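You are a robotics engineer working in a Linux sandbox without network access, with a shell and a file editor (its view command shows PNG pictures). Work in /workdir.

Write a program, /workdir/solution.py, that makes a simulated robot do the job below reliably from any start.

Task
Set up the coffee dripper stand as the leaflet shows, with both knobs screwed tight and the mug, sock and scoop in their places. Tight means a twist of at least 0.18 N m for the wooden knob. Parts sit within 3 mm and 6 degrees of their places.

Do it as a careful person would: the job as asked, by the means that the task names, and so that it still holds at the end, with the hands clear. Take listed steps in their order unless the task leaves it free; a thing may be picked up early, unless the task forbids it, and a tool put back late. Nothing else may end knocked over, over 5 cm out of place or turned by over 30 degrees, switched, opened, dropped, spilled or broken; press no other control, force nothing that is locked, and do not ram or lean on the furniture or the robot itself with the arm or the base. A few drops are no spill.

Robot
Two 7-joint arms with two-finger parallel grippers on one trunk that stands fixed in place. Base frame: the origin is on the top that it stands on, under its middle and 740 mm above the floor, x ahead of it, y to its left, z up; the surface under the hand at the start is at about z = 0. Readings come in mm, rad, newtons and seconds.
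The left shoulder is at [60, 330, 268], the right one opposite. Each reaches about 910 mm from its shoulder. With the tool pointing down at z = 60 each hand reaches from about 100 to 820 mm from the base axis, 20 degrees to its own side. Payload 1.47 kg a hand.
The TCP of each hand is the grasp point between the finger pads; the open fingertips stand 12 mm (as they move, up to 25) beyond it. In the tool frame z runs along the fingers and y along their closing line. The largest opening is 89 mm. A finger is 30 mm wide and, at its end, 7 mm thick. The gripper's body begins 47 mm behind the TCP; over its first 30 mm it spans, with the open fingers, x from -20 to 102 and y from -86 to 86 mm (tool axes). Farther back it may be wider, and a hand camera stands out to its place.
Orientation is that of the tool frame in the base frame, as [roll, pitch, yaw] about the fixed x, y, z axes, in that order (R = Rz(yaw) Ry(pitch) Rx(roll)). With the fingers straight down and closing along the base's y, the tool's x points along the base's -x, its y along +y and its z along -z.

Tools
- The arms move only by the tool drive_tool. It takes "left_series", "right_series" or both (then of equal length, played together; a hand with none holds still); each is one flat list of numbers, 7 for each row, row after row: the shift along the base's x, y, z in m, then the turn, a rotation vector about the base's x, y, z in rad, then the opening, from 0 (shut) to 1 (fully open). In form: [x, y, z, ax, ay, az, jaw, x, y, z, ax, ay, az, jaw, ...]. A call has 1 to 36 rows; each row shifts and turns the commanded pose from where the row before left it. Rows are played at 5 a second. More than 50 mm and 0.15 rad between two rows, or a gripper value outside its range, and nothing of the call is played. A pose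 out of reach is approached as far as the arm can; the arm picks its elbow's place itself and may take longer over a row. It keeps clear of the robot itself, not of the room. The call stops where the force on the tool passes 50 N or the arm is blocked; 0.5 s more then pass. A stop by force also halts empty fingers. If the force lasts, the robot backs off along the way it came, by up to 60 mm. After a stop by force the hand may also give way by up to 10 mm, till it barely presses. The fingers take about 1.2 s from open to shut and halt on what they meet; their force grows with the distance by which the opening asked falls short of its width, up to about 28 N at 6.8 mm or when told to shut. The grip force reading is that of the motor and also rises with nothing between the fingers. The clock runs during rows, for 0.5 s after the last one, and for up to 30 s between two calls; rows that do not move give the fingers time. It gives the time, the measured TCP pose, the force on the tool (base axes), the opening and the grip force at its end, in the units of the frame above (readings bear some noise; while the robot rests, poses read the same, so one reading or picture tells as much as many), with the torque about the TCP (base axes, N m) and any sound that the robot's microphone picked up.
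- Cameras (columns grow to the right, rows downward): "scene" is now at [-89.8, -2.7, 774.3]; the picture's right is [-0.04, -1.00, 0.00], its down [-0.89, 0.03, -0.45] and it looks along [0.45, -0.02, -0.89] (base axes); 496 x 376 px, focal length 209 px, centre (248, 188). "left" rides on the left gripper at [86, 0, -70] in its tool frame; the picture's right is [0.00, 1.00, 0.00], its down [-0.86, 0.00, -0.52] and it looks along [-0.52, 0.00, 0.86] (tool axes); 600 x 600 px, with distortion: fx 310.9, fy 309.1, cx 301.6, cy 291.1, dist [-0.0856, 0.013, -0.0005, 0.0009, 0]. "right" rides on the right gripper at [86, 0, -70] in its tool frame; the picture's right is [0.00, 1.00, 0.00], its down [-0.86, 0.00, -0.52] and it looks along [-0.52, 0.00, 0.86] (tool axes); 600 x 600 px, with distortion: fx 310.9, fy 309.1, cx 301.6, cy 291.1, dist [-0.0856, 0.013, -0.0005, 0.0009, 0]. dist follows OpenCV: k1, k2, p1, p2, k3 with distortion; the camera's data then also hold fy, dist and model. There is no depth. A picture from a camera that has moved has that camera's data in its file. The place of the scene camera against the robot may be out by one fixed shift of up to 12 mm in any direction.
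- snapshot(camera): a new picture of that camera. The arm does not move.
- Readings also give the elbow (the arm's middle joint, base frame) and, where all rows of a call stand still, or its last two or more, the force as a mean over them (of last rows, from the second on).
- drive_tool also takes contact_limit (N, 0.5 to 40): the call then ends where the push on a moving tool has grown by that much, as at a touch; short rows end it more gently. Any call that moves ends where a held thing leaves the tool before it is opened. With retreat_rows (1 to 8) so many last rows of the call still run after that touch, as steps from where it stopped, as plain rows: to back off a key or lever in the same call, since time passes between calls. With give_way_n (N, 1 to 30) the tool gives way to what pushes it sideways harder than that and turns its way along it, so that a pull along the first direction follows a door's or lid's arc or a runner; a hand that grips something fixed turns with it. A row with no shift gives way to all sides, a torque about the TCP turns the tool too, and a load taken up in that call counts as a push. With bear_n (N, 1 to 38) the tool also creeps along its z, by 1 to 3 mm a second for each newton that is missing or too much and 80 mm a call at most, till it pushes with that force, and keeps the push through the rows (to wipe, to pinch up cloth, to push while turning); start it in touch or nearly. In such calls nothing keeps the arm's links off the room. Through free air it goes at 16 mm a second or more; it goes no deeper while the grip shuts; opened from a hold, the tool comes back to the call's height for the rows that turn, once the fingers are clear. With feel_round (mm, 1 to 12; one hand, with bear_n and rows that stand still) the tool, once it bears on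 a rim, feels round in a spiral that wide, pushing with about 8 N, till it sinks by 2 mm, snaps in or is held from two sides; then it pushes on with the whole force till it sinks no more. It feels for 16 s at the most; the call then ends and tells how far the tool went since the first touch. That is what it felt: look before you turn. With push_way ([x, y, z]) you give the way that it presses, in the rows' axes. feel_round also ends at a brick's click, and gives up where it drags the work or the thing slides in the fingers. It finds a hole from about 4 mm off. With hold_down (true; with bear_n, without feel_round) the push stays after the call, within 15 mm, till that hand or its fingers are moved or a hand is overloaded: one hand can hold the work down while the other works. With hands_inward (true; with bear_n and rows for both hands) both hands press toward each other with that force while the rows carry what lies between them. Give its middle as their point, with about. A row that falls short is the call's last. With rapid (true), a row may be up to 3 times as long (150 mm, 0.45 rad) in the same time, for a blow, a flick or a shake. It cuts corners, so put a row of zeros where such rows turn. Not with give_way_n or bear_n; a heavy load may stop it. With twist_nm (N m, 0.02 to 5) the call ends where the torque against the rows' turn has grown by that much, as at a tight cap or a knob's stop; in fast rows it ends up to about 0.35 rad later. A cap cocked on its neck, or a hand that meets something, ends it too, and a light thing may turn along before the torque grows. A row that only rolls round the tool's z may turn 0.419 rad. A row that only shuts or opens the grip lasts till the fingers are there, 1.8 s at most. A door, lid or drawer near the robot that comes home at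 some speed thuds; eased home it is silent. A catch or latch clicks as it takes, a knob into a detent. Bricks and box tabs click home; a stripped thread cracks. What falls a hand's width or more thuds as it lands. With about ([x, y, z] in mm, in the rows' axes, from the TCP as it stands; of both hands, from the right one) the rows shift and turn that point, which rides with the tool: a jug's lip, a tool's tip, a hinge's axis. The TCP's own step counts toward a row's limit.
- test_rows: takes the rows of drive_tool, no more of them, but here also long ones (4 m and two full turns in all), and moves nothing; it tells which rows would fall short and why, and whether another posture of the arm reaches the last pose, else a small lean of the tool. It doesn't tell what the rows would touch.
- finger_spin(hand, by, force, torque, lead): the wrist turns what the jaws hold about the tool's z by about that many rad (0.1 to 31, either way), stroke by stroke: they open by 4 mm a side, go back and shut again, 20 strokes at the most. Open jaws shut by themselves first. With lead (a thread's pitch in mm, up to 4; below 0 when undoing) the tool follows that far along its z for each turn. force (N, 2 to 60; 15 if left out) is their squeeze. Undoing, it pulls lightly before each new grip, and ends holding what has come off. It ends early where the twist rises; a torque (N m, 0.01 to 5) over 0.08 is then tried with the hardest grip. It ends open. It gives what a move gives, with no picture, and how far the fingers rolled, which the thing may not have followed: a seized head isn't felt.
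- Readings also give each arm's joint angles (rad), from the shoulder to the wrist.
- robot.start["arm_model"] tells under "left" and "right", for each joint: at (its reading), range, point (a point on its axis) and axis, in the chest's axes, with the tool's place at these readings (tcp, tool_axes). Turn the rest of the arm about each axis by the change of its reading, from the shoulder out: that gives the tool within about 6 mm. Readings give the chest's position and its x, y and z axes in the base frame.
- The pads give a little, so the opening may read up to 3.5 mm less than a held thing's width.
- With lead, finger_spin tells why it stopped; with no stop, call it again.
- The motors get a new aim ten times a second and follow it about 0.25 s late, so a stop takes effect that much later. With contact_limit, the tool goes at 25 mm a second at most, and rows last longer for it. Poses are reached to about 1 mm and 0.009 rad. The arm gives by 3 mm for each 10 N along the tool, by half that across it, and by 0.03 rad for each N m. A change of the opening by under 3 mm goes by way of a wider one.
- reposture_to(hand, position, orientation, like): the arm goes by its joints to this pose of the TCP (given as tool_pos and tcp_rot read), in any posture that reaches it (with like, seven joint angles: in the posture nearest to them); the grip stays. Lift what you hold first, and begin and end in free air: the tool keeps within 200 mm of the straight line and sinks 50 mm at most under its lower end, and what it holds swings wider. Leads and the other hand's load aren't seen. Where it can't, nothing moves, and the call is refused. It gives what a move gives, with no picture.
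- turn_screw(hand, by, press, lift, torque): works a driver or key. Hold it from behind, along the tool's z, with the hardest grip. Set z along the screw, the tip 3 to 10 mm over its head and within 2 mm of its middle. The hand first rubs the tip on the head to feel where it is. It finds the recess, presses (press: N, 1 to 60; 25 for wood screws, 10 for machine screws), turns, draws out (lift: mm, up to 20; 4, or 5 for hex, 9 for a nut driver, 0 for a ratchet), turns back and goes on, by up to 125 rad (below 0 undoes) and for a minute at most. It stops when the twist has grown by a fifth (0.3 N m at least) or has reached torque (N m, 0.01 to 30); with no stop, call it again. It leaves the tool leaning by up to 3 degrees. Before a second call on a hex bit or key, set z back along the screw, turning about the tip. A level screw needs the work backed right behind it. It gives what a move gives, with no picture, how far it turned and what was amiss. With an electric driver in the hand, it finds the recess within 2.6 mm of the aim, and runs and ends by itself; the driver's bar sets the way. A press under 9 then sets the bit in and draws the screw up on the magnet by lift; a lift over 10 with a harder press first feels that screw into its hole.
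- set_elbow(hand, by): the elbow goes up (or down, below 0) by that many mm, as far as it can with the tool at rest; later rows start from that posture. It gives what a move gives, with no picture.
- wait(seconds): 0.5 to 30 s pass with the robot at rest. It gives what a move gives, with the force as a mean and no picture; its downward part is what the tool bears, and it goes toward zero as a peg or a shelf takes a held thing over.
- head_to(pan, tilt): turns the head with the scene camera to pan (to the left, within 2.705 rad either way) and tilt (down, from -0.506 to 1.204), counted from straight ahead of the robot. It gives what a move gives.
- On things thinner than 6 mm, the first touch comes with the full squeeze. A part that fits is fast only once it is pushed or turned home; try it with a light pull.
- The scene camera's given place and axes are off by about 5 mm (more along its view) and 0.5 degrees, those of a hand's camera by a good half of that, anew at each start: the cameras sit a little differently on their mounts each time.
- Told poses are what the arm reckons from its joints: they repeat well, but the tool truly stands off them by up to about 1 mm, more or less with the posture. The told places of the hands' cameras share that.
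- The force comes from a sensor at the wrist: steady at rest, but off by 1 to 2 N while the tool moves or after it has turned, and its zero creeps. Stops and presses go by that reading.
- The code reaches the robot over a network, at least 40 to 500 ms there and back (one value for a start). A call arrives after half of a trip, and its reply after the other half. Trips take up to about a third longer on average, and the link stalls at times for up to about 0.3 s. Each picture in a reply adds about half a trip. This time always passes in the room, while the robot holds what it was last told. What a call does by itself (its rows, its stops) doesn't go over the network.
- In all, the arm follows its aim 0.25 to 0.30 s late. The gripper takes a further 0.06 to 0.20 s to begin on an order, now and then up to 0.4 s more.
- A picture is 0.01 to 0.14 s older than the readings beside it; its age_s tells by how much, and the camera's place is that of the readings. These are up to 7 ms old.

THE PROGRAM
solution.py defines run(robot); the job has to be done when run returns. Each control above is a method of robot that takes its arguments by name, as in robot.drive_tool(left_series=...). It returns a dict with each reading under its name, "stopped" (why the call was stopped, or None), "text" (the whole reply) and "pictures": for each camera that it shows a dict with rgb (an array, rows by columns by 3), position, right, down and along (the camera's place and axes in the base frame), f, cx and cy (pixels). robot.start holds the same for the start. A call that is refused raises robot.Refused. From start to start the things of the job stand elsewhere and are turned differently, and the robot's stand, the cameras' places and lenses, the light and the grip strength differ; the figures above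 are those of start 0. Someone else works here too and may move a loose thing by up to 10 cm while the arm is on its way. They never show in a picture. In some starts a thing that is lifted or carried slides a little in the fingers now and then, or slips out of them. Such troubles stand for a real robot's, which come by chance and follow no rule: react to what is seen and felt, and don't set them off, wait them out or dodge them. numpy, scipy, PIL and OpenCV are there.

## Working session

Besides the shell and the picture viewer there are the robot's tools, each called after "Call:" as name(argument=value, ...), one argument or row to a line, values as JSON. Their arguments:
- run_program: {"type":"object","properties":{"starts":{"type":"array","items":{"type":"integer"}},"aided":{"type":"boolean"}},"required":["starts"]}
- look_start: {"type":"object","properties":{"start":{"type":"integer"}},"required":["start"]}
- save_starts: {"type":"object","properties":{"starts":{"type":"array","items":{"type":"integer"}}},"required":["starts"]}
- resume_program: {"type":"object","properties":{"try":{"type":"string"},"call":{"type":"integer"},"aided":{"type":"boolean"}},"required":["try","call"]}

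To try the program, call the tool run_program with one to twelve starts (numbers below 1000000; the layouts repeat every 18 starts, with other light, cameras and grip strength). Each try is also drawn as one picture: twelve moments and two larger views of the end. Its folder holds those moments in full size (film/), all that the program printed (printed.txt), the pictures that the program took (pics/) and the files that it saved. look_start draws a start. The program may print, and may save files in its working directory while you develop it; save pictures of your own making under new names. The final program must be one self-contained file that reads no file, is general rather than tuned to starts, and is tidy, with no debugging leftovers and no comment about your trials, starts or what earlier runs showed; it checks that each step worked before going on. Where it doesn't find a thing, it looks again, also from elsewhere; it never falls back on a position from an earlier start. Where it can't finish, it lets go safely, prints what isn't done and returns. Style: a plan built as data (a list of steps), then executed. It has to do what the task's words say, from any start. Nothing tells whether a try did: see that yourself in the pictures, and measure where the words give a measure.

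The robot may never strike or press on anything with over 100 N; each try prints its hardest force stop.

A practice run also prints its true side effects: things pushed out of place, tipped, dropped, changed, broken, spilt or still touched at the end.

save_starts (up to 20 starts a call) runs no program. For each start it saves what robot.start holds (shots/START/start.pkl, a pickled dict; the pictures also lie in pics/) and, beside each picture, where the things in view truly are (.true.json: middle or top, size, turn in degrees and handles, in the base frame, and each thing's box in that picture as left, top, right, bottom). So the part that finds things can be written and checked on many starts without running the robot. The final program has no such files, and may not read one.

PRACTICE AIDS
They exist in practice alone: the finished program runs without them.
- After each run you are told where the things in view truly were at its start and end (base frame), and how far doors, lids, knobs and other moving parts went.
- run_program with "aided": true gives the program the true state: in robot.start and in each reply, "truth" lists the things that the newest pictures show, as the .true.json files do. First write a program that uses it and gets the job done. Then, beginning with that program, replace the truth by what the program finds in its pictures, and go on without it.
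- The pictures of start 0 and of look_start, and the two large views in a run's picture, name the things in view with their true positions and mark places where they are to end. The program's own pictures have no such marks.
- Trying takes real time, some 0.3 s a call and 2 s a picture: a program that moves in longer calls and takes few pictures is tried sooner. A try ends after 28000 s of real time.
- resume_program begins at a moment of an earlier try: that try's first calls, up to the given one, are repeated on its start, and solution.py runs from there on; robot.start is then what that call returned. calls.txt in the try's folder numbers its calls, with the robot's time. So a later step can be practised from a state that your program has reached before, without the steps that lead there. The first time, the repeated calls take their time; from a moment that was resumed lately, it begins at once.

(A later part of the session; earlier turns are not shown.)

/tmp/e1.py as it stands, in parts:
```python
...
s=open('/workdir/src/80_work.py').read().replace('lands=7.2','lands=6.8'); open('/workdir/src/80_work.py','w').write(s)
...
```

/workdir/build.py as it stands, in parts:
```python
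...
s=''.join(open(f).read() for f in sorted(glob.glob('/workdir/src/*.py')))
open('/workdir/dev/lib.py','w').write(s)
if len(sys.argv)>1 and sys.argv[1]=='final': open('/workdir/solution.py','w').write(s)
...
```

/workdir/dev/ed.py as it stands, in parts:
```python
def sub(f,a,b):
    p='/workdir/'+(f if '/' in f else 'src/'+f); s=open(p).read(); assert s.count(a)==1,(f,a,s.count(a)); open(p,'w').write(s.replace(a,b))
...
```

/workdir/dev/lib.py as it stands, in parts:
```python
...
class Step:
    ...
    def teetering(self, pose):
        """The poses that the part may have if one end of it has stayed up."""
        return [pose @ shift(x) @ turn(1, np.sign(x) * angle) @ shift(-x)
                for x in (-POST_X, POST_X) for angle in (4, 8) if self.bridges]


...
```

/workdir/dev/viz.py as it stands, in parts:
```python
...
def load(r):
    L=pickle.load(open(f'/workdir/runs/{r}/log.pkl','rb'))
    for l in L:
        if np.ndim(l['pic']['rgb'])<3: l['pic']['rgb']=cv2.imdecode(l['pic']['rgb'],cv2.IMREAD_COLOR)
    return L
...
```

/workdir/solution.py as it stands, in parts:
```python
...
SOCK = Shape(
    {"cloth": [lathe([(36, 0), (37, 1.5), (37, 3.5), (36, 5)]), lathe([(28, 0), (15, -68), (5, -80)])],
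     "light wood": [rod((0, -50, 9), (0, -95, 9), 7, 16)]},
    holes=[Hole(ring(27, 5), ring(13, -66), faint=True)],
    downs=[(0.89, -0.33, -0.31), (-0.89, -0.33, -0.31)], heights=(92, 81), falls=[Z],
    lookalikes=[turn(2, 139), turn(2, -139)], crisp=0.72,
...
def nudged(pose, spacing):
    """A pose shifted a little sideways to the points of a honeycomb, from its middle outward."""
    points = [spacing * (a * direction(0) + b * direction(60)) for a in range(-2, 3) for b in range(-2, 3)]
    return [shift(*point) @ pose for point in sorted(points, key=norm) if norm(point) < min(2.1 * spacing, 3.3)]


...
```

```bash
cd /workdir; diff -ru /tmp/src_034 src | head -600
```

```text
diff -ru /tmp/src_034/10_geometry.py src/10_geometry.py
--- /tmp/src_034/10_geometry.py	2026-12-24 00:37:41.918115615 +0000
+++ src/10_geometry.py	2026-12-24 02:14:11.086045371 +0000
@@ -31,7 +31,7 @@
 
 
 class Lost(Trouble):
-    """A thing was looked for everywhere, in vain."""
+    """There is no point in going on: a thing cannot be found, or a step has failed too often."""
 
 
 # ------------------------------------------------------------------------------------------------------- geometry
diff -ru /tmp/src_034/30_parts.py src/30_parts.py
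--- /tmp/src_034/30_parts.py	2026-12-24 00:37:41.918173847 +0000
+++ src/30_parts.py	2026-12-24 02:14:11.089354840 +0000
@@ -125,7 +125,7 @@
 
 POST_X, POST_Y, BASE_HEIGHT, TOP_HEIGHT = 68.0, 5.0, 22.0, 14.0
 TENON, SHOULDER_HEIGHT, STUD_TIP = 15.0, 200.0, 222.0
-SCOOP_HOLE = (68.0, -44.0)
+KNOB_HEIGHT, SCOOP_HOLE = 25.0, (68.0, -44.0)
 
 BASE = Shape(
     {"red wood": [box((-95, 95), (-65, 65), (0, BASE_HEIGHT))]},
diff -ru /tmp/src_034/40_world.py src/40_world.py
--- /tmp/src_034/40_world.py	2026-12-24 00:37:41.918219245 +0000
+++ src/40_world.py	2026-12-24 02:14:11.091495568 +0000
@@ -14,7 +14,7 @@
 
     `booked` lists postures that an arm is about to take, and that the other arm has to leave free, and `barred` those
     in which it was stopped by something unseen. While a thing is missing, the arms keep off where it was `last_seen`.
-    The stand counts as `shaken` from a fall of anything until it has been looked over.
+    The stand counts as `shaken`, until it has been looked over, once anything has fallen or been pulled off it.
     """
 
     def __init__(self):
diff -ru /tmp/src_034/50_body.py src/50_body.py
--- /tmp/src_034/50_body.py	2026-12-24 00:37:41.918241269 +0000
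+++ src/50_body.py	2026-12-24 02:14:11.087025606 +0000
@@ -132,7 +132,7 @@
                 else:
                     queue, failures = [other for other in queue if other is not trip], failures + 1
             if failures >= 6:
-                queue = [other for other in queue if other.path]
+                queue = [other for other in queue if other.path or not other.winding]
         raise Blocked("there is no free way for the arm")
 
     def follow_path(self, hand, path):
@@ -172,10 +172,15 @@
             self.travel([option for option in options if np.isfinite(option[0])])
 
     def spread_out(self):
-        """Draws the arms in, each to its own side."""
+        """Draws the arms in, each to its own side, but with its load, if it has one, over the table."""
+        def cost(joints):
+            position = tool_pose(hand, joints)[:3, 3]
+            risky = self.world.load_of(hand) and self.world.inside_table(position) < 100
+            return np.inf if risky else SIDE[hand] * position[1] / 200
+
         for hand in (*HANDS, *HANDS[:1]):
             with suppress(Trouble):
-                self.park(hand, lambda joints: SIDE[hand] * tool_pose(hand, joints)[1, 3] / 200)
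+                self.park(hand, cost)
 
     def reach(self, hand, goal, needed):
         """Brings an arm to a posture; the other arm makes way for that, and for the postures that are needed next."""
diff -ru /tmp/src_034/66_eyes.py src/66_eyes.py
--- /tmp/src_034/66_eyes.py	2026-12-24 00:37:41.918323766 +0000
+++ src/66_eyes.py	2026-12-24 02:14:11.089445391 +0000
@@ -73,6 +73,17 @@
     return apply(thing.pose, thing.shape.dots[:24])
 
 
+def bore_votes(world, views, knob):
+    """For each end of a knob that a view shows: 1 if it is dark in the middle or plain as it should be, else -1."""
+    for view, (height, outward) in itertools.product(views, ((0, -1), (KNOB_HEIGHT, 1))):
+        points = apply(knob.pose, np.r_[ring(1.2, height, count=4), ring(7.5, height, count=12)])
+        pixels, sight = view.project(points), view.eye - points.mean(0)
+        if outward * knob.pose[:3, 2] @ unit(sight) > 0.25 + norm(sight) / 1200 and view.frames(pixels).all() and not (
+                sight_blocked(world, view, knob, points).any()):
+            light = view.sample(view.rgb, pixels[None])[0].sum(1)
+            yield outward * np.sign(light[:4].min() / np.median(light[4:]) - 0.8)
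+
+
 def looseness(thing):
     return LYING_LOOSELY if thing.shape in (SOCK, SCOOP) or 3 < tilt_of(thing.pose) < 87 else LYING_FLAT
 
@@ -96,9 +107,10 @@
     def look_round(self, points, stances, sought, count, earlier=()):
         """Adds to some earlier pictures as many of `count` more, from different sides, as the arms can take."""
         views = list(earlier)
-        with suppress(Blocked):
-            for _ in range(count):
-                views.append(self.look(points, stances, sought, views))
+        for choice in (stances, FROM_AFAR, FROM_HIGH_ABOVE):
+            with suppress(Blocked):
+                for _ in range(count * (len(views) == len(earlier))):
+                    views.append(self.look(points, choice, sought, views))
         return views
 
     def find_room(self):
@@ -151,7 +163,12 @@
     def measure_loose(self, thing, views, poses, deviations=None):
         """Fits a thing that lies by itself, from each of some poses and from their lookalikes."""
         poses = [pose @ change for pose in poses for change in [np.eye(4), *thing.shape.lookalikes]]
-        return best_fit(self.world, views, thing, {thing: looseness(thing) if deviations is None else deviations}, poses)
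+        spreads = {thing: looseness(thing) if deviations is None else deviations}
+        support = best_fit(self.world, views, thing, spreads, poses)
+        if thing.shape is KNOB and support.confirms and sum(bore_votes(self.world, views, thing)) < 0:
+            self.world.put(thing, thing.pose @ shift(z=KNOB_HEIGHT) @ turn(0, 180))
+            best_fit(self.world, views, thing, spreads, [thing.pose])
+        return support
 
     def likely_poses(self, thing, views):
         """Where a loose thing was, and where its colours put it if that is elsewhere."""
@@ -222,15 +239,18 @@
         return [other for other in self.world.located() if other is not thing and other.seat is None and not other.holder
                 and other.shape is not LEAFLET and norm(other.centre - thing.centre) < 220 and self.is_gone(other, views)]
 
-    def is_still_there(self, thing, hand, tolerance):
-        """Measures a thing's place anew with a hand's camera; says no if it has moved by more than so many mm."""
+    def is_still_there(self, thing, hand, close_up=False):
+        """Measures a thing's place anew with a hand's camera, and says no if it has moved.
+
+        A close-up shows only a part of it, which might pass for another, so it is not sought elsewhere in that.
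+        """
         pose, views = thing.pose, [self.picture(hand)]
         if thing.seat is not None:
             self.measure_frame(views)
         elif best_fit(self.world, views, thing, {thing: looseness(thing) * HARDLY_TURNED},
-                      self.likely_poses(thing, views)).denies:
+                      [pose] if close_up else self.likely_poses(thing, views)).denies:
             return False
-        return gap(thing.pose, pose)[0] < tolerance
+        return gap(thing.pose, pose)[0] < (5 if close_up else 8)
 
     def confirm(self, thing, views):
         """Measures a loose thing in fresh views; finds it and its neighbours again, and says no, if they were moved."""
@@ -270,10 +290,10 @@
             self.find_again(base, views)
             raise Trouble("the base has moved")
 
-    def sees_load(self, thing):
+    def sees_load(self, thing, guesses):
         """Measures a held thing against the stand from where the cameras are; says no if either is not there."""
         views = [self.picture(hand) for hand in HANDS]
-        return not self.measure_on_stand(thing, views).denies and not self.is_gone(self.world["base"], views)
+        return not self.measure_on_stand(thing, views, guesses).denies and not self.is_gone(self.world["base"], views)
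 
     def measure_load(self, thing, point):
         """Measures a held thing against the stand near the point where they are to meet; tells whether that worked."""
diff -ru /tmp/src_034/80_work.py src/80_work.py
--- /tmp/src_034/80_work.py	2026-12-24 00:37:41.918367553 +0000
+++ src/80_work.py	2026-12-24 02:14:11.091227808 +0000
@@ -23,6 +23,16 @@
     twist: float = 0.0
     askew: int = 0
 
+    @property
+    def bridges(self):
+        """Whether the part rests on two supports, so that either end of it may stay up on its stud."""
+        return len(self.supports) == 2
+
+    def teetering(self, pose):
+        """The poses that the part may have if one end of it has stayed up."""
+        return [pose @ shift(x) @ turn(1, np.sign(x) * angle) @ shift(-x)
+                for x in (-POST_X, POST_X) for angle in (4, 8) if self.bridges]
+
 
 POST_FOOT = BASE_HEIGHT - TENON
 TOP_LEVEL = POST_FOOT + SHOULDER_HEIGHT + TOP_HEIGHT
@@ -30,21 +40,21 @@
 
 PLAN = [
     Step(1, "mug into the recess", "mug", shift(0, POST_Y, 18) @ turn(2, 241), 4, play=2.4, askew=60),
-    Step(2, "left post into its socket", "post A", shift(-POST_X, POST_Y, POST_FOOT), TENON, press=15),
-    Step(2, "right post into its socket", "post B", shift(POST_X, POST_Y, POST_FOOT), TENON, press=15),
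+    Step(2, "left post into its socket", "post A", shift(-POST_X, POST_Y, POST_FOOT), TENON, lands=6, press=15),
+    Step(2, "right post into its socket", "post B", shift(POST_X, POST_Y, POST_FOOT), TENON, lands=6, press=15),
     Step(3, "top over the studs", "top", shift(0, POST_Y, TOP_LEVEL - TOP_HEIGHT), STUD_LEFT + TOP_HEIGHT,
-         supports=("post A", "post B")),
+         supports=("post A", "post B"), lands=5),
     Step(4, "left knob screwed tight", "knob A", shift(-POST_X, POST_Y, TOP_LEVEL), STUD_LEFT, supports=("post A",),
-         lands=7.0, twist=0.18),
+         lands=7, twist=0.18),
     Step(4, "right knob screwed tight", "knob B", shift(POST_X, POST_Y, TOP_LEVEL), STUD_LEFT, supports=("post B",),
-         lands=7.0, twist=0.18),
+         lands=7, twist=0.18),
     Step(5, "sock into the top", "sock", shift(0, POST_Y, TOP_LEVEL), 80, supports=("top",), play=2.4, lands=4, askew=45),
     Step(6, "scoop into its hole", "scoop", shift(*SCOOP_HOLE, 6), 16, play=1.6, lands=5, press=8, askew=180),
 ]
 SEATS = {step.part: step.seat for step in PLAN}
 
-ROUNDS, FAILURES = 40, 14
-LIGHTLY, DRAG = 1.5, 5.0
+ROUNDS, FAILURES = 45, 18
+LIGHTLY, FEATHER, DRAG = 1.5, 0.9, 5.0
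 FINE_ANGLE, ALLOWED_ANGLE = 3.0, 5.5
 ENOUGH_SIDES = 5
 PITCH, OFF_THE_HOLE, SNUG, SPARE_TWIST = 1.0, 6.0, 0.1, 0.12
@@ -52,10 +62,12 @@
 QUICK, GENTLE = 16.0, 1.7
 
 
-def nudged(pose, spacing):
-    """A pose shifted a little sideways to the points of a honeycomb, from its middle outward."""
-    points = [spacing * (a * direction(0) + b * direction(60)) for a in range(-2, 3) for b in range(-2, 3)]
-    return [shift(*point) @ pose for point in sorted(points, key=norm) if norm(point) < min(2.1 * spacing, 3.3)]
+def nudged(step, pose):
+    """A part's pose shifted a little sideways to the points of a honeycomb, and turned if need be; the nearest first."""
+    points = [step.play * (a * direction(0) + b * direction(60)) for a in range(-2, 3) for b in range(-2, 3)]
+    nudges = [(norm(point) + 1.5 * abs(yaw), shift(*point) @ pose @ turn(2, yaw)) for point in points
+              for yaw in (0, 0.9, -0.9)[:1 + 2 * step.bridges] if norm(point) < min(2.1 * step.play, 3.3)]
+    return [pose for _, pose in sorted(nudges, key=lambda nudge: nudge[0])[:25]]
 
 
 def clear_of_table(tool, opening):
@@ -103,7 +115,7 @@
         with self.trying(hand, thing.pose @ grasp.pose):
             self.take_stance(thing, hand, grasp, Place(thing.pose), stroke)
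             body.set_opening(hand, grasp.opening)
-            if not self.eyes.is_still_there(thing, hand, 8):
+            if not self.eyes.is_still_there(thing, hand):
                 raise Trouble(f"the {thing.name} is not where it was")
         tool = clear_of_table(thing.pose @ grasp.pose, grasp.opening)
         body.glide(hand, tool @ shift(z=-40))
@@ -112,7 +124,7 @@
             with self.trying(hand, tool):
                 if body.glide(hand, tool, contact_limit=TOUCH):
                     body.glide(hand, self.world.tool[hand] @ shift(z=-1.5))
-                if thing.seat is None and not self.eyes.is_still_there(thing, hand, 5):
+                if thing.seat is None and not self.eyes.is_still_there(thing, hand, close_up=True):
                     raise Trouble(f"the {thing.name} is not where it was")
                 if gap(self.world.tool[hand], tool)[0] > 4.5:
                     raise Trouble(f"the fingers met something on their way to the {thing.name}")
@@ -188,16 +200,26 @@
         self.body.settle(hand, start)
 
     def touch_down(self, step, hand, tool):
-        """Lowers a held part until it touches, and pushes it on if it sticks; gives the height that is left."""
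-        if not self.body.glide(hand, raised(tool, -5), step=LIGHTLY, contact_limit=TOUCH):
+        """Lowers a held part until it touches, and pushes it on if it sticks; gives the height that is left.
+
+        A bridge feels for its studs with less force than would turn it in the fingers.
+        """
+        body = self.body
+        felt = step.bridges and body.glide(hand, raised(tool, step.depth - 9), step=LIGHTLY / 2, contact_limit=FEATHER)
+        if not felt and not body.glide(hand, raised(tool, -6), step=LIGHTLY, contact_limit=TOUCH):
             raise Trouble(f"the {step.part} touched nothing")
         if step.press and self.world.tool[hand][2, 3] - tool[2, 3] < step.depth - 0.5:
-            self.body.play(hand, [np.zeros(6)] * 6, bear_n=step.press, push_way=[0, 0, -1])
+            body.play(hand, [np.zeros(6)] * 6, bear_n=step.press, push_way=[0, 0, -1])
         return self.world.tool[hand][2, 3] - tool[2, 3]
 
+    def aims(self, step, hand, tool):
+        """The poses of the tool in which a held part is tried over its seat."""
+        in_tool = self.world.load_of(hand).in_tool
+        return [pose @ inverse(in_tool) for pose in nudged(step, tool @ in_tool)]
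+
     def lower(self, step, hand, tool):
         """Lowers a held part into its seat, trying a little to each side if it stands on a rim; tells if it went in."""
-        for aim in nudged(tool, step.play):
+        for aim in self.aims(step, hand, tool):
             self.hover(step, hand, aim)
             if self.touch_down(step, hand, aim) < step.lands:
                 return True
@@ -207,7 +229,7 @@
         """Feels the stud's tip with a knob's underside, then seeks the spot where the knob sinks below that."""
         self.hover(step, hand, tool @ shift(y=OFF_THE_HOLE))
         error = self.touch_down(step, hand, tool @ shift(y=OFF_THE_HOLE)) - step.depth
-        for aim in nudged(raised(tool, error), step.play) if abs(error) < 4 else ():
+        for aim in self.aims(step, hand, raised(tool, error)) if abs(error) < 4 else ():
             self.hover(step, hand, aim)
             weight = self.body.weigh(hand)
             if self.touch_down(step, hand, aim) < step.lands or self.has_caught(hand, weight):
@@ -317,7 +339,7 @@
                 if isinstance(trouble, Blocked):
                     self.world.booked = {hand: [] for hand in HANDS}
                     self.body.spread_out()
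-        raise Trouble(f"{title}: out of attempts")
+        raise Lost(f"{title}: out of attempts")
 
     def get_bearings(self):
         self.eyes.survey(self.eyes.find_room(), [thing for thing in self.world.things if thing.shape is not LEAFLET])
@@ -368,9 +390,9 @@
         return base @ shift(*(true - due).mean(0)[:2]) @ step.seat @ turn(2, heading(true[-1] - true[0]))
 
     def misfit(self, step):
-        """How a part stands off its goal: sideways and upward in mm, tilted and turned in degrees."""
+        """How a part stands off its goal: sideways and upward (at its higher end) in mm, tilted and turned in degrees."""
         off = inverse(self.goal(step)) @ self.world[step.part].pose
-        return norm(off[:2, 3]), off[2, 3], tilt_of(off), heading(off[:3, 0])
+        return norm(off[:2, 3]), off[2, 3] + step.bridges * POST_X * abs(off[2, 0]), tilt_of(off), heading(off[:3, 0])
 
     def sits(self, step):
         sideways, upward, tilt, _ = self.misfit(step)
@@ -429,14 +451,27 @@
         return order
 
     def carry_out(self, step):
-        """Gets a step done; if something fell meanwhile, the earlier steps are looked over and mended."""
-        if step not in self.done:
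-            self.persist(step.title, lambda: self.advance(step))
-        if self.world.shaken:
-            self.world.shaken, earlier = False, [other for other in PLAN if other in self.done]
-            self.review(earlier)
-            for other in earlier:
-                self.carry_out(other)
+        def attempt():
+            self.mend(step.stage)
+            return step in self.done or self.advance(step)
+
+        self.persist(step.title, attempt)
+
+    def mend(self, stage):
+        """Looks the stand over if it may have been shaken, and does again what has come undone before a stage."""
+        shaken, self.world.shaken = self.world.shaken, False
+        if shaken and self.done:
+            self.review([step for step in PLAN if step in self.done])
+        for step in PLAN:
+            if step.stage < stage and step not in self.done:
+                self.empty_hands()
+                self.carry_out(step)
+
+    def empty_hands(self):
+        for thing in self.world.things:
+            with suppress(Trouble):
+                if thing.holder:
+                    self.hands.put_away(thing)
 
     def advance(self, step):
         """Does the next thing that a step needs, and tells whether the step is done by that."""
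@@ -471,7 +506,11 @@
                 self.hands.shove(thing)
             raise Trouble(f"no way was found to carry the {thing.name}")
         if not thing.holder:
+            on_the_stand = thing.centre[2] > TOP_LEVEL / 2
             self.hands.pick(thing, leg)
+            if on_the_stand:
+                self.world.shaken = True
+                return
         if leg.end.final:
             self.fit_in(step, thing, leg)
         else:
@@ -493,11 +532,11 @@
         body.glide(hand, raised(tool, leg.end.lift))
         try:
             with hands.trying(hand, tool):
-                if not (hands.find_thread(step, hand, tool) if step.twist else
-                        hands.lower(step, hand, tool) and eyes.sees_load(thing) and self.sits(step)):
+                if not (hands.find_thread(step, hand, tool) if step.twist else hands.lower(step, hand, tool)
+                        and eyes.sees_load(thing, step.teetering(thing.pose)) and self.sits(step)):
                     raise Trouble(f"the {thing.name} did not go in")
         except Trouble:
-            self.misses += 1
+            self.misses, world.shaken = self.misses + 1, world.shaken or bool(step.supports)
             body.glide(hand, raised(world.tool[hand], tool[2, 3] + leg.end.lift - world.tool[hand][2, 3]), step=8)
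             raise
         if step.twist:
@@ -511,7 +550,8 @@
         thing = self.world[step.part]
         self.eyes.measure_frame(views)
         yaws = [6, -6, *range(15, 360, 30)] if step.askew else []
-        return self.eyes.measure_on_stand(thing, views, [thing.pose @ turn(2, yaw) for yaw in yaws])
+        guesses = [thing.pose @ turn(2, yaw) for yaw in yaws] + step.teetering(thing.pose)
+        return self.eyes.measure_on_stand(thing, views, guesses)
 
     def check(self, step, views):
         """Judges a seated part by some views, and by closer ones if there is any doubt, and records the verdict."""
@@ -547,6 +587,8 @@
         for step in steps:
             try:
                 self.check(step, views)
+            except Lost:
+                raise
             except Trouble as trouble:
                 print(f"{step.title}: {trouble}")
         return self.done.issuperset(steps)
@@ -554,10 +596,7 @@
     def stand_back(self):
         """Puts down whatever is held and draws both arms away from the stand."""
         self.world.booked = {hand: [] for hand in HANDS}
-        for thing in self.world.things:
-            with suppress(Trouble):
-                if thing.holder:
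-                    self.hands.put_away(thing)
+        self.empty_hands()
         base = self.world["base"]
         for hand in HANDS if base.pose is not None else ():
             with suppress(Trouble):
```

```bash
cd /workdir; python3 - <<'E'
import sys
sys.path.insert(0,'/workdir/dev')
from ed import *
sub('66_eyes.py',"yield outward * np.sign(light[:4].min() / np.median(light[4:]) - 0.8)","yield outward * np.sign(light[:4].min() - 0.62 * np.median(light[4:]))")
E
python3 build.py lib; python3 build.py final; wc -l solution.py; cat dev/final_views.py; sed -n 318,620p src/80_work.py
```

```text
2823 solution.py
from data import *
def pic_of(run,call):
    calls=[int(l.split()[0]) for l in open(f'/workdir/runs/{run}/calls.txt') if 'snapshot' in l]
    files=sorted([f for f in glob.glob(f'/workdir/runs/{run}/pics/*.png') if not f.split('/')[-1].startswith('000')],key=lambda f:int(f.split('/')[-1].split('_')[0]))
    f=files[calls.index(call)]; p=json.load(open(f[:-4]+'.json')); p['rgb']=cv2.imread(f)[...,::-1].copy()
    return f[:-4].split('_')[-1],p
def view_of(w,run,call,opening=40,M=None):
    cam,p=pic_of(run,call)
    axes=Rotation.from_matrix(np.c_[p['right'],p['down'],p['along']]).as_matrix(); tool=make_pose(p['position'],axes)@inverse(CAMERA_IN_TOOL)
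    q=postures(cam,tool,60); q=q[np.abs(swivel(cam,q)).argmin()]
    w.tool[cam],w.joints[cam],w.opening[cam]=tool,q,opening
    o=OTHER[cam]
    if w.load_of(o) is None:
        w.joints[o]=np.array([SIDE[o]*1.5,-0.3,0,1.9,0,1.5,0]); w.tool[o]=tool_pose(o,w.joints[o]); w.opening[o]=40
    return View(cam,p,w,(M or mounts())[cam])
def eyes_of(w):
    e=Eyes.__new__(Eyes); e.world=w; e.mounts=mounts(); return e
        self.body = Body(robot, self.world)
        self.eyes = Eyes(self.body)
        self.hands = Hands(self.body, self.eyes)
        self.done, self.tight, self.misses = set(), set(), 0
        self.tolerance = dict.fromkeys(PLAN, FINE_ANGLE)

    def persist(self, title, action):
        """Repeats an action, whatever went wrong in it, until it says that nothing is left to do."""
        failures = 0
        for _ in range(ROUNDS):
            self.world.booked = {hand: [] for hand in HANDS}
            try:
                if action():
                    return
            except Lost:
                raise
            except Trouble as trouble:
                print(f"{title}: {trouble}")
                failures += 1
                if failures == FAILURES:
                    break
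                if isinstance(trouble, Blocked):
                    self.world.booked = {hand: [] for hand in HANDS}
                    self.body.spread_out()
        raise Lost(f"{title}: out of attempts")

    def get_bearings(self):
        self.eyes.survey(self.eyes.find_room(), [thing for thing in self.world.things if thing.shape is not LEAFLET])
        self.persist("measuring the base", self.eyes.calibrate)

    def elbow_room(self, base_pose):
        """From how many sides a hand could get at the last part, with the base in a pose; none if a knob is cramped."""
        with self.world.supposing():
            for step in PLAN:
                self.world[step.part].seat = step.seat
            self.world.put(self.world["base"], base_pose)
            if not all(Planner(self.world, self.world[step.part]).can_turn(-120) for step in PLAN if step.twist):
                return 0
            return Planner(self.world, self.world[PLAN[-1].part]).open_sides()

    def roomier_place(self, base):
        """A pose to slide the base to, if the hands would be too cramped where it lies."""
        best, most = None, self.elbow_room(base.pose) + 1
        for pose in self.hands.planner(base).slide_ends()[:120] if most < ENOUGH_SIDES else ():
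            sides = self.elbow_room(pose)
            if sides > most:
                best, most = pose, sides
            if most > ENOUGH_SIDES:
                break
        return best

    def make_room(self):
        """Slides the base, while it is still empty, to where the hands will get at all of its seats."""
        base = self.world["base"]
        for _ in range(4):
            target = self.roomier_place(base)
            if target is None:
                break
            with suppress(Trouble):
                self.hands.adjust(base, target)
            self.persist("looking at the base", lambda: self.eyes.inspect(base))

    def goal(self, step):
        """Where the part belongs: its seat on the base, following its supports as they truly stand."""
        base = self.world["base"].pose
        if not step.supports:
            return base @ step.seat
        if any(self.world[name].seat is None for name in step.supports):
            raise Lost(f"what is to carry the {step.part} is no longer in its place")
        due = np.array([(*SEATS[name][:2, 3], TOP_LEVEL) for name in step.supports])
        true = np.array([apply(self.world[name].seat @ inverse(SEATS[name]), point)
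                         for name, point in zip(step.supports, due)])
        return base @ shift(*(true - due).mean(0)[:2]) @ step.seat @ turn(2, heading(true[-1] - true[0]))

    def misfit(self, step):
        """How a part stands off its goal: sideways and upward (at its higher end) in mm, tilted and turned in degrees."""
        off = inverse(self.goal(step)) @ self.world[step.part].pose
        return norm(off[:2, 3]), off[2, 3] + step.bridges * POST_X * abs(off[2, 0]), tilt_of(off), heading(off[:3, 0])

    def sits(self, step):
        sideways, upward, tilt, _ = self.misfit(step)
        return sideways < 4.5 and upward < step.lands + 0.7 and tilt < 7.5

    def stands_true(self, step):
        """Whether a part that can lean or turn in its seat is upright and faces the right way."""
        _, _, tilt, yaw = self.misfit(step)
        return not step.askew or max(1.4 * tilt, abs(yaw)) <= self.tolerance[step]

    def settled(self, step):
        """The pose that a part has in its seat, given how far it is turned and, if it screws, how high it stands."""
        _, upward, _, yaw = self.misfit(step)
        yaw = yaw if step.askew or step.twist else 90 * round(yaw / 90)
        return self.goal(step) @ shift(z=np.clip(upward, 0, step.lands) * bool(step.twist)) @ turn(2, yaw)

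    def square_up(self):
        """Sets right the record of any part of the frame that was last measured further off than its seat allows."""
        for step in PLAN:
            if self.world[step.part] in self.world.frame():
                sideways, _, tilt, _ = self.misfit(step)
                if sideways > 2.5 or tilt > 2:
                    self.world.put(self.world[step.part], self.settled(step))

    def next_leg(self, step, thing):
        """The first carry on the best way of a thing to the seat of a step, or None."""
        goal, planner = self.goal(step), self.hands.planner(thing)
        places = [Place(goal @ twin, final=True) for twin in thing.shape.twins]
        places += [Place(goal @ turn(2, yaw), True, LEG_COST + abs(yaw) / 60)
                   for yaw in range(-step.askew, step.askew + 1, 15) if yaw]
        leg = planner.first_leg(places)
        if leg is None or leg.cost > 3.5 * LEG_COST:
            leg = planner.first_leg(places + planner.resting_places())
        return leg

    def easiest_order(self, steps):
        """Orders the steps of a stage, and shares out its like parts, so that the arms have the least trouble."""
        parts, options = [self.world[step.part] for step in steps], []
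        if len(steps) < 2 or any(part.seat is not None for part in parts):
            return steps
        for part in parts:
            self.persist(f"looking at the {part.name}", lambda: self.eyes.inspect(part))
        if any(part.pose is None for part in parts):
            return steps
        for order, shares in itertools.product(itertools.permutations(steps), itertools.permutations(parts)):
            cost = 0.0
            with self.world.supposing():
                for step, part in zip(order, shares):
                    leg = self.next_leg(step, part)
                    cost += leg.cost if leg else 100
                    part.pose = self.goal(step)
            options.append((cost, order, shares))
        _, order, shares = min(options, key=lambda option: option[0])
        for step, part in zip(order, shares):
            part.name = step.part
        return order

    def carry_out(self, step):
        def attempt():
            self.mend(step.stage)
            return step in self.done or self.advance(step)

        self.persist(step.title, attempt)

    def mend(self, stage):
        """Looks the stand over if it may have been shaken, and does again what has come undone before a stage."""
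        shaken, self.world.shaken = self.world.shaken, False
        if shaken and self.done:
            self.review([step for step in PLAN if step in self.done])
        for step in PLAN:
            if step.stage < stage and step not in self.done:
                self.empty_hands()
                self.carry_out(step)

    def empty_hands(self):
        for thing in self.world.things:
            with suppress(Trouble):
                if thing.holder:
                    self.hands.put_away(thing)

    def advance(self, step):
        """Does the next thing that a step needs, and tells whether the step is done by that."""
        thing = self.world[step.part]
        self.square_up()
        try:
            if thing.seat is None:
                self.carry(step, thing)
            elif step.twist and thing not in self.tight:
                self.hands.screw_down(step, thing)
                self.tight.add(thing)
            elif not self.stands_true(step):
                if abs(self.misfit(step)[3]) < 10:
                    self.tolerance[step] = min(self.tolerance[step] + 0.7, ALLOWED_ANGLE)
                self.hands.adjust(thing, self.goal(step))
        finally:
            if thing.seat is not None and thing.pose is not None:
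                self.check(step, [] if step.askew else [self.eyes.picture(hand) for hand in HANDS])
        return step in self.done

    def carry(self, step, thing):
        if thing.holder and (not thing.width or self.misses >= 3):
            self.hands.put_away(thing)
        if not thing.holder:
            self.misses = 0
            self.eyes.inspect(thing)
        leg = self.next_leg(step, thing)
        if leg is None:
            if thing.holder:
                self.hands.put_away(thing)
            else:
                self.hands.shove(thing)
            raise Trouble(f"no way was found to carry the {thing.name}")
        if not thing.holder:
            on_the_stand = thing.centre[2] > TOP_LEVEL / 2
            self.hands.pick(thing, leg)
            if on_the_stand:
                self.world.shaken = True
                return
        if leg.end.final:
            self.fit_in(step, thing, leg)
        else:
            self.hands.set_down(thing, leg)

    def fit_in(self, step, thing, leg):
        """Measures a held part over its seat and puts it in; it is let go only once it is felt and seen to sit."""
        world, body, eyes, hands, hand = self.world, self.body, self.eyes, self.hands, leg.hand
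        twin = inverse(self.goal(step)) @ leg.end.pose
        with hands.trying(hand, leg.end.pose @ inverse(thing.in_tool)):
            hands.bring_over(thing, leg, turning(leg.end.pose, SHORT_STROKE) if step.twist else ())
            if not eyes.measure_load(thing, apply(self.goal(step), (0, 0, step.depth * (thing.shape is not SOCK)))):
                thing.width = None
                raise Trouble(f"the {thing.name} cannot be made out in the hand")
        tool = self.goal(step) @ twin @ inverse(thing.in_tool)
        distance, angle = gap(world.tool[hand], raised(tool, leg.end.lift))
        if distance > 8 or angle > 6:
            raise Trouble(f"the {thing.name} has shifted in the fingers")
        body.glide(hand, raised(tool, leg.end.lift))
        try:
            with hands.trying(hand, tool):
                if not (hands.find_thread(step, hand, tool) if step.twist else hands.lower(step, hand, tool)
                        and eyes.sees_load(thing, step.teetering(thing.pose)) and self.sits(step)):
                    raise Trouble(f"the {thing.name} did not go in")
        except Trouble:
            self.misses, world.shaken = self.misses + 1, world.shaken or bool(step.supports)
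            body.glide(hand, raised(world.tool[hand], tool[2, 3] + leg.end.lift - world.tool[hand][2, 3]), step=8)
            raise
        if step.twist:
            tools = hands.free_tools(thing, hand, leg.grasp, turning(thing.pose, SHORT_STROKE))
            body.glide(hand, *[raised(pose, -0.07 * count) for count, pose in enumerate(tools)], twist_nm=SNUG)
        thing.seat = inverse(world["base"].pose) @ thing.pose
        hands.let_go(hand, leg.grasp)

    def measure_seated(self, step, views):
        """Measures the stand and a part in it; a part with a front is tried in all the ways that it might face."""
        thing = self.world[step.part]
        self.eyes.measure_frame(views)
        yaws = [6, -6, *range(15, 360, 30)] if step.askew else []
        guesses = [thing.pose @ turn(2, yaw) for yaw in yaws] + step.teetering(thing.pose)
        return self.eyes.measure_on_stand(thing, views, guesses)

    def check(self, step, views):
        """Judges a seated part by some views, and by closer ones if there is any doubt, and records the verdict."""
        world, eyes, thing = self.world, self.eyes, self.world[step.part]
        self.done.discard(step)
        world.put(thing, self.settled(step))
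        expected, support = thing.seat, self.measure_seated(step, views) if views else Support(0, 0)
        if not (support.confirms and self.sits(step) and self.stands_true(step)) or (
                thing in self.tight and self.misfit(step)[1] > 1.5):
            world.put(thing, world["base"].pose @ expected)
            views = eyes.look_round(landmarks_of(thing), FROM_ABOVE if step.askew else FROM_THE_SIDE, [thing], 2)
            support = self.measure_seated(step, views or [eyes.picture(hand) for hand in HANDS])
        if support.denies and eyes.is_gone(thing, views):
            self.tight.discard(thing)
            eyes.find_again(thing, views)
            raise Trouble(f"the {thing.name} did not stay in its place")
        if support.confirms and not self.sits(step) and not step.twist:
            thing.seat = None
            raise Trouble(f"the {thing.name} does not sit well")
        _, upward, tilt, _ = self.misfit(step)
        if upward > 2:
            self.tight.discard(thing)
        if self.stands_true(step) and (thing in self.tight or not step.twist):
            self.done.add(step)
            self.tolerance[step] = ALLOWED_ANGLE
        if tilt < FINE_ANGLE / 1.4 or not step.askew:
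            world.put(thing, self.settled(step))

    def review(self, steps):
        """Looks the stand over from several sides; tells whether all of some steps still hold."""
        parts = [self.world[step.part] for step in steps]
        views = self.eyes.look_round(np.concatenate([landmarks_of(part)[:4] for part in parts]), FROM_AFAR, parts, 3)
        for step in steps:
            try:
                self.check(step, views)
            except Lost:
                raise
            except Trouble as trouble:
                print(f"{step.title}: {trouble}")
        return self.done.issuperset(steps)

    def stand_back(self):
        """Puts down whatever is held and draws both arms away from the stand."""
        self.world.booked = {hand: [] for hand in HANDS}
        self.empty_hands()
        base = self.world["base"]
        for hand in HANDS if base.pose is not None else ():
            with suppress(Trouble):
                self.body.park(hand, lambda joints: -min(norm(tool_pose(hand, joints)[:2, 3] - base.centre[:2]), 350) / 100)


def run(robot):
    worker = Worker(robot)
    try:
        worker.get_bearings()
        worker.make_room()
        for _ in range(3):
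            for _, steps in itertools.groupby(PLAN, key=lambda step: step.stage):
                for step in worker.easiest_order(list(steps)):
                    worker.carry_out(step)
            if worker.review(PLAN):
                break
    except Trouble as trouble:
        print(f"Giving up: {trouble}")
    finally:
        worker.stand_back()
```

```bash
cd /workdir; export OMP_NUM_THREADS=1 OPENBLAS_NUM_THREADS=1; python3 -m pyflakes solution.py 2>&1 | head; python3 -c "
import solution as s, numpy as np
for st in s.PLAN:
    print(st.part, len(s.nudged(st, np.eye(4))), len(st.teetering(np.eye(4))))
print(s.SOCK.dots.mean(0), s.TOP_LEVEL)
"; grep -n "def centre" -A4 src/*.py; python3 - <<'E'
import json,glob
for f in sorted(glob.glob('/workdir/shots/*/pics/000_scene.true.json'))[:4]:
    d=json.load(open(f))
    for t in (d if isinstance(d,list) else d.get('things',d)):
        if 'sock' in str(t.get('name','')) : print(f,t)
E
ls runs | tail -15; ls /tmp/*.py
```

```text
python3.13: No module named pyflakes
mug 7 0
post A 19 0
post B 19 0
top 25 4
knob A 19 0
knob B 19 0
sock 7 0
scoop 19 0
[  0.17791762  -8.07975967 -19.29611344] 221.0
src/30_parts.py:238:    def centre(self):
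src/30_parts.py-239-        return apply(self.pose, self.shape.centre)
src/30_parts.py-240-
src/30_parts.py-241-    @property
src/30_parts.py-242-    def pivot(self):
/workdir/shots/0/pics/000_scene.true.json {'name': 'cotton coffee sock', 'centre': [380.0, 66.0, 15.0], 'size': [74.0, 132.0, 96.0], 'yaw': 176.0, 'tilt': 72, 'foot_top_z': [-54.0, 85.0], 'box': [209, 164, 241, 182]}
/workdir/shots/1/pics/000_scene.true.json {'name': 'cotton coffee sock', 'centre': [43.0, -150.0, 60.0], 'size': [74.0, 132.0, 96.0], 'yaw': 64.0, 'tilt': 0, 'foot_top_z': [12.0, 108.0], 'box': [294, 228, 328, 273]}
/workdir/shots/10/pics/000_scene.true.json {'name': 'cotton coffee sock', 'centre': [-40.0, -162.0, 15.0], 'size': [74.0, 132.0, 96.0], 'yaw': -132.0, 'tilt': 72, 'foot_top_z': [-54.0, 85.0], 'box': [277, 244, 320, 278]}
/workdir/shots/11/pics/000_scene.true.json {'name': 'cotton coffee sock', 'centre': [266.0, 125.0, 15.0], 'size': [74.0, 132.0, 96.0], 'yaw': -138.0, 'tilt': 72, 'foot_top_z': [-54.0, 85.0], 'box': [199, 203, 231, 226]}
033_start212
033_start214
034_start1004
034_start1005
034_start1006
034_start1007
034_start1008
034_start1009
034_start1010
034_start1011
034_start1012
034_start1013
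035_start203
036_start206
037_start206
/tmp/a.py
/tmp/c.py
/tmp/c1.py
/tmp/c2.py
/tmp/c3.py
/tmp/d14.py
/tmp/e.py
/tmp/e1.py
/tmp/e2.py
/tmp/e3.py
/tmp/e4.py
/tmp/e5.py
/tmp/e6.py
/tmp/e7.py
/tmp/k.py
/tmp/m.py
/tmp/p.py
/tmp/prof.py
/tmp/t.py
/tmp/t1.py
/tmp/t2.py
/tmp/t3.py
/tmp/t4.py
/tmp/t5.py
/tmp/t6.py
/tmp/t7.py
/tmp/v.py
/tmp/v1.py
/tmp/v2.py
/tmp/v3.py
/tmp/w.py
```

```bash
cd /workdir; sed -n 60,316p src/80_work.py
```

```text
PITCH, OFF_THE_HOLE, SNUG, SPARE_TWIST = 1.0, 6.0, 0.1, 0.12
FULL_STROKE, SHORT_STROKE = -200.0, -60.0
QUICK, GENTLE = 16.0, 1.7


def nudged(step, pose):
    """A part's pose shifted a little sideways to the points of a honeycomb, and turned if need be; the nearest first."""
    points = [step.play * (a * direction(0) + b * direction(60)) for a in range(-2, 3) for b in range(-2, 3)]
    nudges = [(norm(point) + 1.5 * abs(yaw), shift(*point) @ pose @ turn(2, yaw)) for point in points
              for yaw in (0, 0.9, -0.9)[:1 + 2 * step.bridges] if norm(point) < min(2.1 * step.play, 3.3)]
    return [pose for _, pose in sorted(nudges, key=lambda nudge: nudge[0])[:25]]


def clear_of_table(tool, opening):
    """A pose of the tool, raised as far as it takes to keep the fingers off the table."""
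    balls = finger_balls(opening)
    return raised(tool, max((balls[:, 3] - apply(tool, balls[:, :3])[:, 2]).max(), 0))


class Hands:
    """Takes hold of things, puts them down and turns them. Keeps a list of tool poses at which that went wrong."""

    def __init__(self, body, eyes):
        self.body, self.eyes, self.world = body, eyes, body.world
        self.shunned = []

    def planner(self, thing):
        return Planner(self.world, thing, self.shunned)

    @contextmanager
    def trying(self, hand, tool):
        try:
            yield
        except Trouble:
            self.shunned.append((hand, tool))
            raise

    def take_stance(self, thing, hand, grasp, place, stroke=()):
        """Brings a hand before a place, or over it if it is loaded, with the other arm clear of all that follows."""
        planner = self.planner(thing)
        place.lift = planner.free_lift(place.pose) if thing.seat is None else LIFTS[0]
        if not thing.holder:
            self.body.set_opening(hand, min(self.body.jaw[hand] * FULL_OPENING, grasp.opening))
        for stance in itertools.islice(planner.stances(hand, grasp, place), 3):
            needed = [stance.backed, stance.lifted, stance.gripping, *planner.free_way(hand, grasp, stance, stroke)]
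            with suppress(Blocked):
                self.body.reach(hand, stance.lifted if thing.holder else stance.backed, needed)
                self.world.booked[hand] = needed
                return
        raise Blocked(f"the {hand} arm cannot get there with the {thing.name}")

    @contextmanager
    def fingers_round(self, thing, hand, grasp, stroke=()):
        """Brings the open fingers round a thing, if it is still there; unless they end holding it, they draw back."""
        body = self.body
        with self.trying(hand, thing.pose @ grasp.pose):
            self.take_stance(thing, hand, grasp, Place(thing.pose), stroke)
            body.set_opening(hand, grasp.opening)
            if not self.eyes.is_still_there(thing, hand):
                raise Trouble(f"the {thing.name} is not where it was")
        tool = clear_of_table(thing.pose @ grasp.pose, grasp.opening)
        body.glide(hand, tool @ shift(z=-40))
        body.settle(hand, tool @ shift(z=-40), 0.8)
        try:
            with self.trying(hand, tool):
                if body.glide(hand, tool, contact_limit=TOUCH):
                    body.glide(hand, self.world.tool[hand] @ shift(z=-1.5))
                if thing.seat is None and not self.eyes.is_still_there(thing, hand, close_up=True):
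                    raise Trouble(f"the {thing.name} is not where it was")
                if gap(self.world.tool[hand], tool)[0] > 4.5:
                    raise Trouble(f"the fingers met something on their way to the {thing.name}")
                yield
        finally:
            if not thing.holder:
                self.let_go(hand, grasp)

    def grip(self, thing, hand, grasp):
        self.body.set_opening(hand, 0)
        if thing.shape is KNOB and thing.seat is not None and self.world.opening[hand] < 5:
            self.world.drop(thing)
        if abs(self.world.opening[hand] - grasp.width) > 4.5:
            raise Trouble(f"the fingers did not close on the {thing.name} as they should")

    def let_go(self, hand, grasp):
        load = self.world.load_of(hand)
        if load:
            load.holder = None
        self.body.set_opening(hand, grasp.opening)
        self.body.glide(hand, self.world.tool[hand] @ shift(z=-APPROACH), step=10)
        self.world.booked[hand] = []

    def pick(self, thing, leg):
        """Grips a thing and lifts it; if it does not come up as it should, it is put straight back."""
        world, hand = self.world, leg.hand
        with self.fingers_round(thing, hand, leg.grasp):
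            self.grip(thing, hand, leg.grasp)
            gripping, in_tool = world.tool[hand], inverse(world.tool[hand]) @ thing.pose
            thing.holder, thing.width = hand, world.opening[hand]
            thing.in_tool = shift(y=-apply(in_tool, leg.grasp.pose[:3, 3])[1]) @ in_tool
        try:
            with self.trying(hand, gripping):
                for lift in sorted({LIFTS[0], leg.start.lift}):
                    self.body.glide(hand, raised(gripping, lift), step=10)
        except Trouble:
            if thing.holder:
                self.land(thing, leg.grasp)
            raise

    def bring_over(self, thing, leg, stroke=()):
        self.take_stance(thing, leg.hand, replace(leg.grasp, pose=inverse(thing.in_tool)), leg.end, stroke)

    def land(self, thing, grasp):
        """Lowers a held thing straight down until it touches, and lets go of it."""
        hand, height = thing.holder, apply(thing.pose, thing.shape.corners)[:, 2].min()
        rest = raised(thing.pose, -height)
        self.body.glide(hand, raised(self.world.tool[hand], -height - 15), step=4, contact_limit=TOUCH)
        thing.holder, thing.pose = None, rest
        self.let_go(hand, grasp)

    def set_down(self, thing, leg):
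        """Lays a held thing on a free spot of the table."""
        with self.trying(leg.hand, leg.end.pose @ inverse(thing.in_tool)):
            self.bring_over(thing, leg)
        self.land(thing, leg.grasp)

    def put_away(self, thing):
        """Gets a thing out of the hand: onto a free spot, however it is held, or else straight down."""
        planner, thing.upset = self.planner(thing), True
        for height in (0, 12, 25) if thing.width else (50, 25):
            leg = planner.first_leg([Place(raised(place.pose, height), final=True) for place in planner.resting_places()])
            with suppress(Trouble):
                if leg and thing.holder:
                    return self.set_down(thing, leg)
        if thing.holder:
            self.land(thing, planner.grasps[0])

    def hover(self, step, hand, tool):
        """Brings a held part to just above its supports, rising before it goes sideways."""
        now, start = self.world.tool[hand], raised(tool, step.depth + 4)
        self.body.glide(hand, raised(now, max(start[2, 3] - now[2, 3], 0)), start, step=10)
        self.body.settle(hand, start)

    def touch_down(self, step, hand, tool):
        """Lowers a held part until it touches, and pushes it on if it sticks; gives the height that is left.

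        A bridge feels for its studs with less force than would turn it in the fingers.
        """
        body = self.body
        felt = step.bridges and body.glide(hand, raised(tool, step.depth - 9), step=LIGHTLY / 2, contact_limit=FEATHER)
        if not felt and not body.glide(hand, raised(tool, -6), step=LIGHTLY, contact_limit=TOUCH):
            raise Trouble(f"the {step.part} touched nothing")
        if step.press and self.world.tool[hand][2, 3] - tool[2, 3] < step.depth - 0.5:
            body.play(hand, [np.zeros(6)] * 6, bear_n=step.press, push_way=[0, 0, -1])
        return self.world.tool[hand][2, 3] - tool[2, 3]

    def aims(self, step, hand, tool):
        """The poses of the tool in which a held part is tried over its seat."""
        in_tool = self.world.load_of(hand).in_tool
        return [pose @ inverse(in_tool) for pose in nudged(step, tool @ in_tool)]

    def lower(self, step, hand, tool):
        """Lowers a held part into its seat, trying a little to each side if it stands on a rim; tells if it went in."""
        for aim in self.aims(step, hand, tool):
            self.hover(step, hand, aim)
            if self.touch_down(step, hand, aim) < step.lands:
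                return True
        return False

    def find_thread(self, step, hand, tool):
        """Feels the stud's tip with a knob's underside, then seeks the spot where the knob sinks below that."""
        self.hover(step, hand, tool @ shift(y=OFF_THE_HOLE))
        error = self.touch_down(step, hand, tool @ shift(y=OFF_THE_HOLE)) - step.depth
        for aim in self.aims(step, hand, raised(tool, error)) if abs(error) < 4 else ():
            self.hover(step, hand, aim)
            weight = self.body.weigh(hand)
            if self.touch_down(step, hand, aim) < step.lands or self.has_caught(hand, weight):
                return True
        return False

    def has_caught(self, hand, weight):
        """Whether a knob has caught its thread: lifted a little, it then carries its post, and is lowered again."""
        self.body.glide(hand, raised(self.world.tool[hand], 4))
        if self.body.weigh(hand) < weight + 1.1:
            return False
        self.body.glide(hand, raised(self.world.tool[hand], -9), step=LIGHTLY, contact_limit=2 * TOUCH)
        return True

    def free_tools(self, thing, hand, grasp, stroke):
        """The tool's poses for as much of a thing's stroke as the arm is free to make from where it is."""
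        tools = [pose @ inverse(thing.pose) @ self.world.tool[hand] for pose in stroke]
        mover = Mover(self.world, hand, grasp.opening, thing, seating=True)
        return tools[:len(mover.free_way(self.world.joints[hand], tools))]

    def adjust(self, thing, target):
        """Without lifting a thing, shifts it to a pose and turns it toward that pose as far as one stroke gets."""
        before = thing.pose
        angle = heading((inverse(target) @ before)[:3, 0])
        stroke = shifting(before, target @ turn(2, angle)) + turning(target @ turn(2, angle), -angle)
        hand, grasp = self.planner(thing).turning_key(stroke)
        with self.fingers_round(thing, hand, grasp, stroke):
            self.grip(thing, hand, grasp)
            in_tool = inverse(self.world.tool[hand]) @ thing.pose
            tools = self.free_tools(thing, hand, grasp, [thing.pose @ inverse(before) @ pose for pose in stroke])
            jammed = self.body.glide(hand, *tools, step=6, contact_limit=JAMMED)
            self.world.put(thing, self.world.tool[hand] @ in_tool)
            if jammed or len(tools) < 2:
                raise Trouble(f"the {thing.name} cannot be moved that way")

    def shove(self, thing):
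        """Shifts a thing that the fingers cannot get round over the table, toward where it has more room."""
        body = self.body
        for stroke, pushes, drags in self.planner(thing).shoves():
            with suppress(Trouble):
                hand, push = Planner(self.world, thing, self.shunned, pushes).turning_key(stroke)
                with self.fingers_round(thing, hand, push, stroke):
                    tools = self.free_tools(thing, hand, push, stroke)
                    if drags:
                        body.play(hand, [np.zeros(6)] * 6, bear_n=DRAG)
                        body.glide(hand, *[raised(tool, -4) for tool in tools], step=6, bear_n=DRAG)
                    else:
                        body.glide(hand, *tools, step=6, contact_limit=JAMMED)
                        body.glide(hand, between(self.world.tool[hand], thing.pose @ push.pose, 0.1))
                return

    def screw_down(self, step, thing):
        """Turns a knob stroke by stroke until it is snug, then tightens it to well over the twist that is asked."""
        body, world, spare = self.body, self.world, SPARE_TWIST
        hand, grasp = self.planner(thing).turning_key(turning(thing.pose, FULL_STROKE))

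        def stroke(most, pace, twist):
            """Grips, turns, lets loose and goes back; tells whether the knob resisted with that twist."""
            poses, start = turning(thing.pose, most), heading(world.tool[hand][:3, 0])
            arc, unloaded = most * len(self.free_tools(thing, hand, grasp, poses)) / len(poses), body.twist(hand)
            if arc > -30:
                raise Trouble(f"the {hand} arm has no room to turn the {thing.name}")
            self.grip(thing, hand, grasp)
            resisted = body.roll(hand, arc, pace, twist_nm=twist + max(unloaded - body.twist(hand), 0))
            turned = wrap(heading(world.tool[hand][:3, 0]) - start - arc / 2) + arc / 2
            body.set_opening(hand, grasp.opening)
            world.put(thing, raised(thing.pose, max(PITCH * turned / 360, step.seat[2, 3] - thing.seat[2, 3])))
            body.roll(hand, -turned, QUICK)
            body.settle(hand, thing.pose @ grasp.pose, 0.8)
            return resisted

        with self.fingers_round(thing, hand, grasp, turning(thing.pose, FULL_STROKE)):
            for _ in range(40):
                if stroke(FULL_STROKE, QUICK, SNUG):
                    if stroke(SHORT_STROKE, GENTLE, step.twist + spare):
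                        return
                    spare = max(0.7 * spare, 0.02)
            raise Trouble(f"the {thing.name} does not get tight")


class Worker:
    """Carries out the steps of the plan and keeps count of those that are done."""

    def __init__(self, robot):
```

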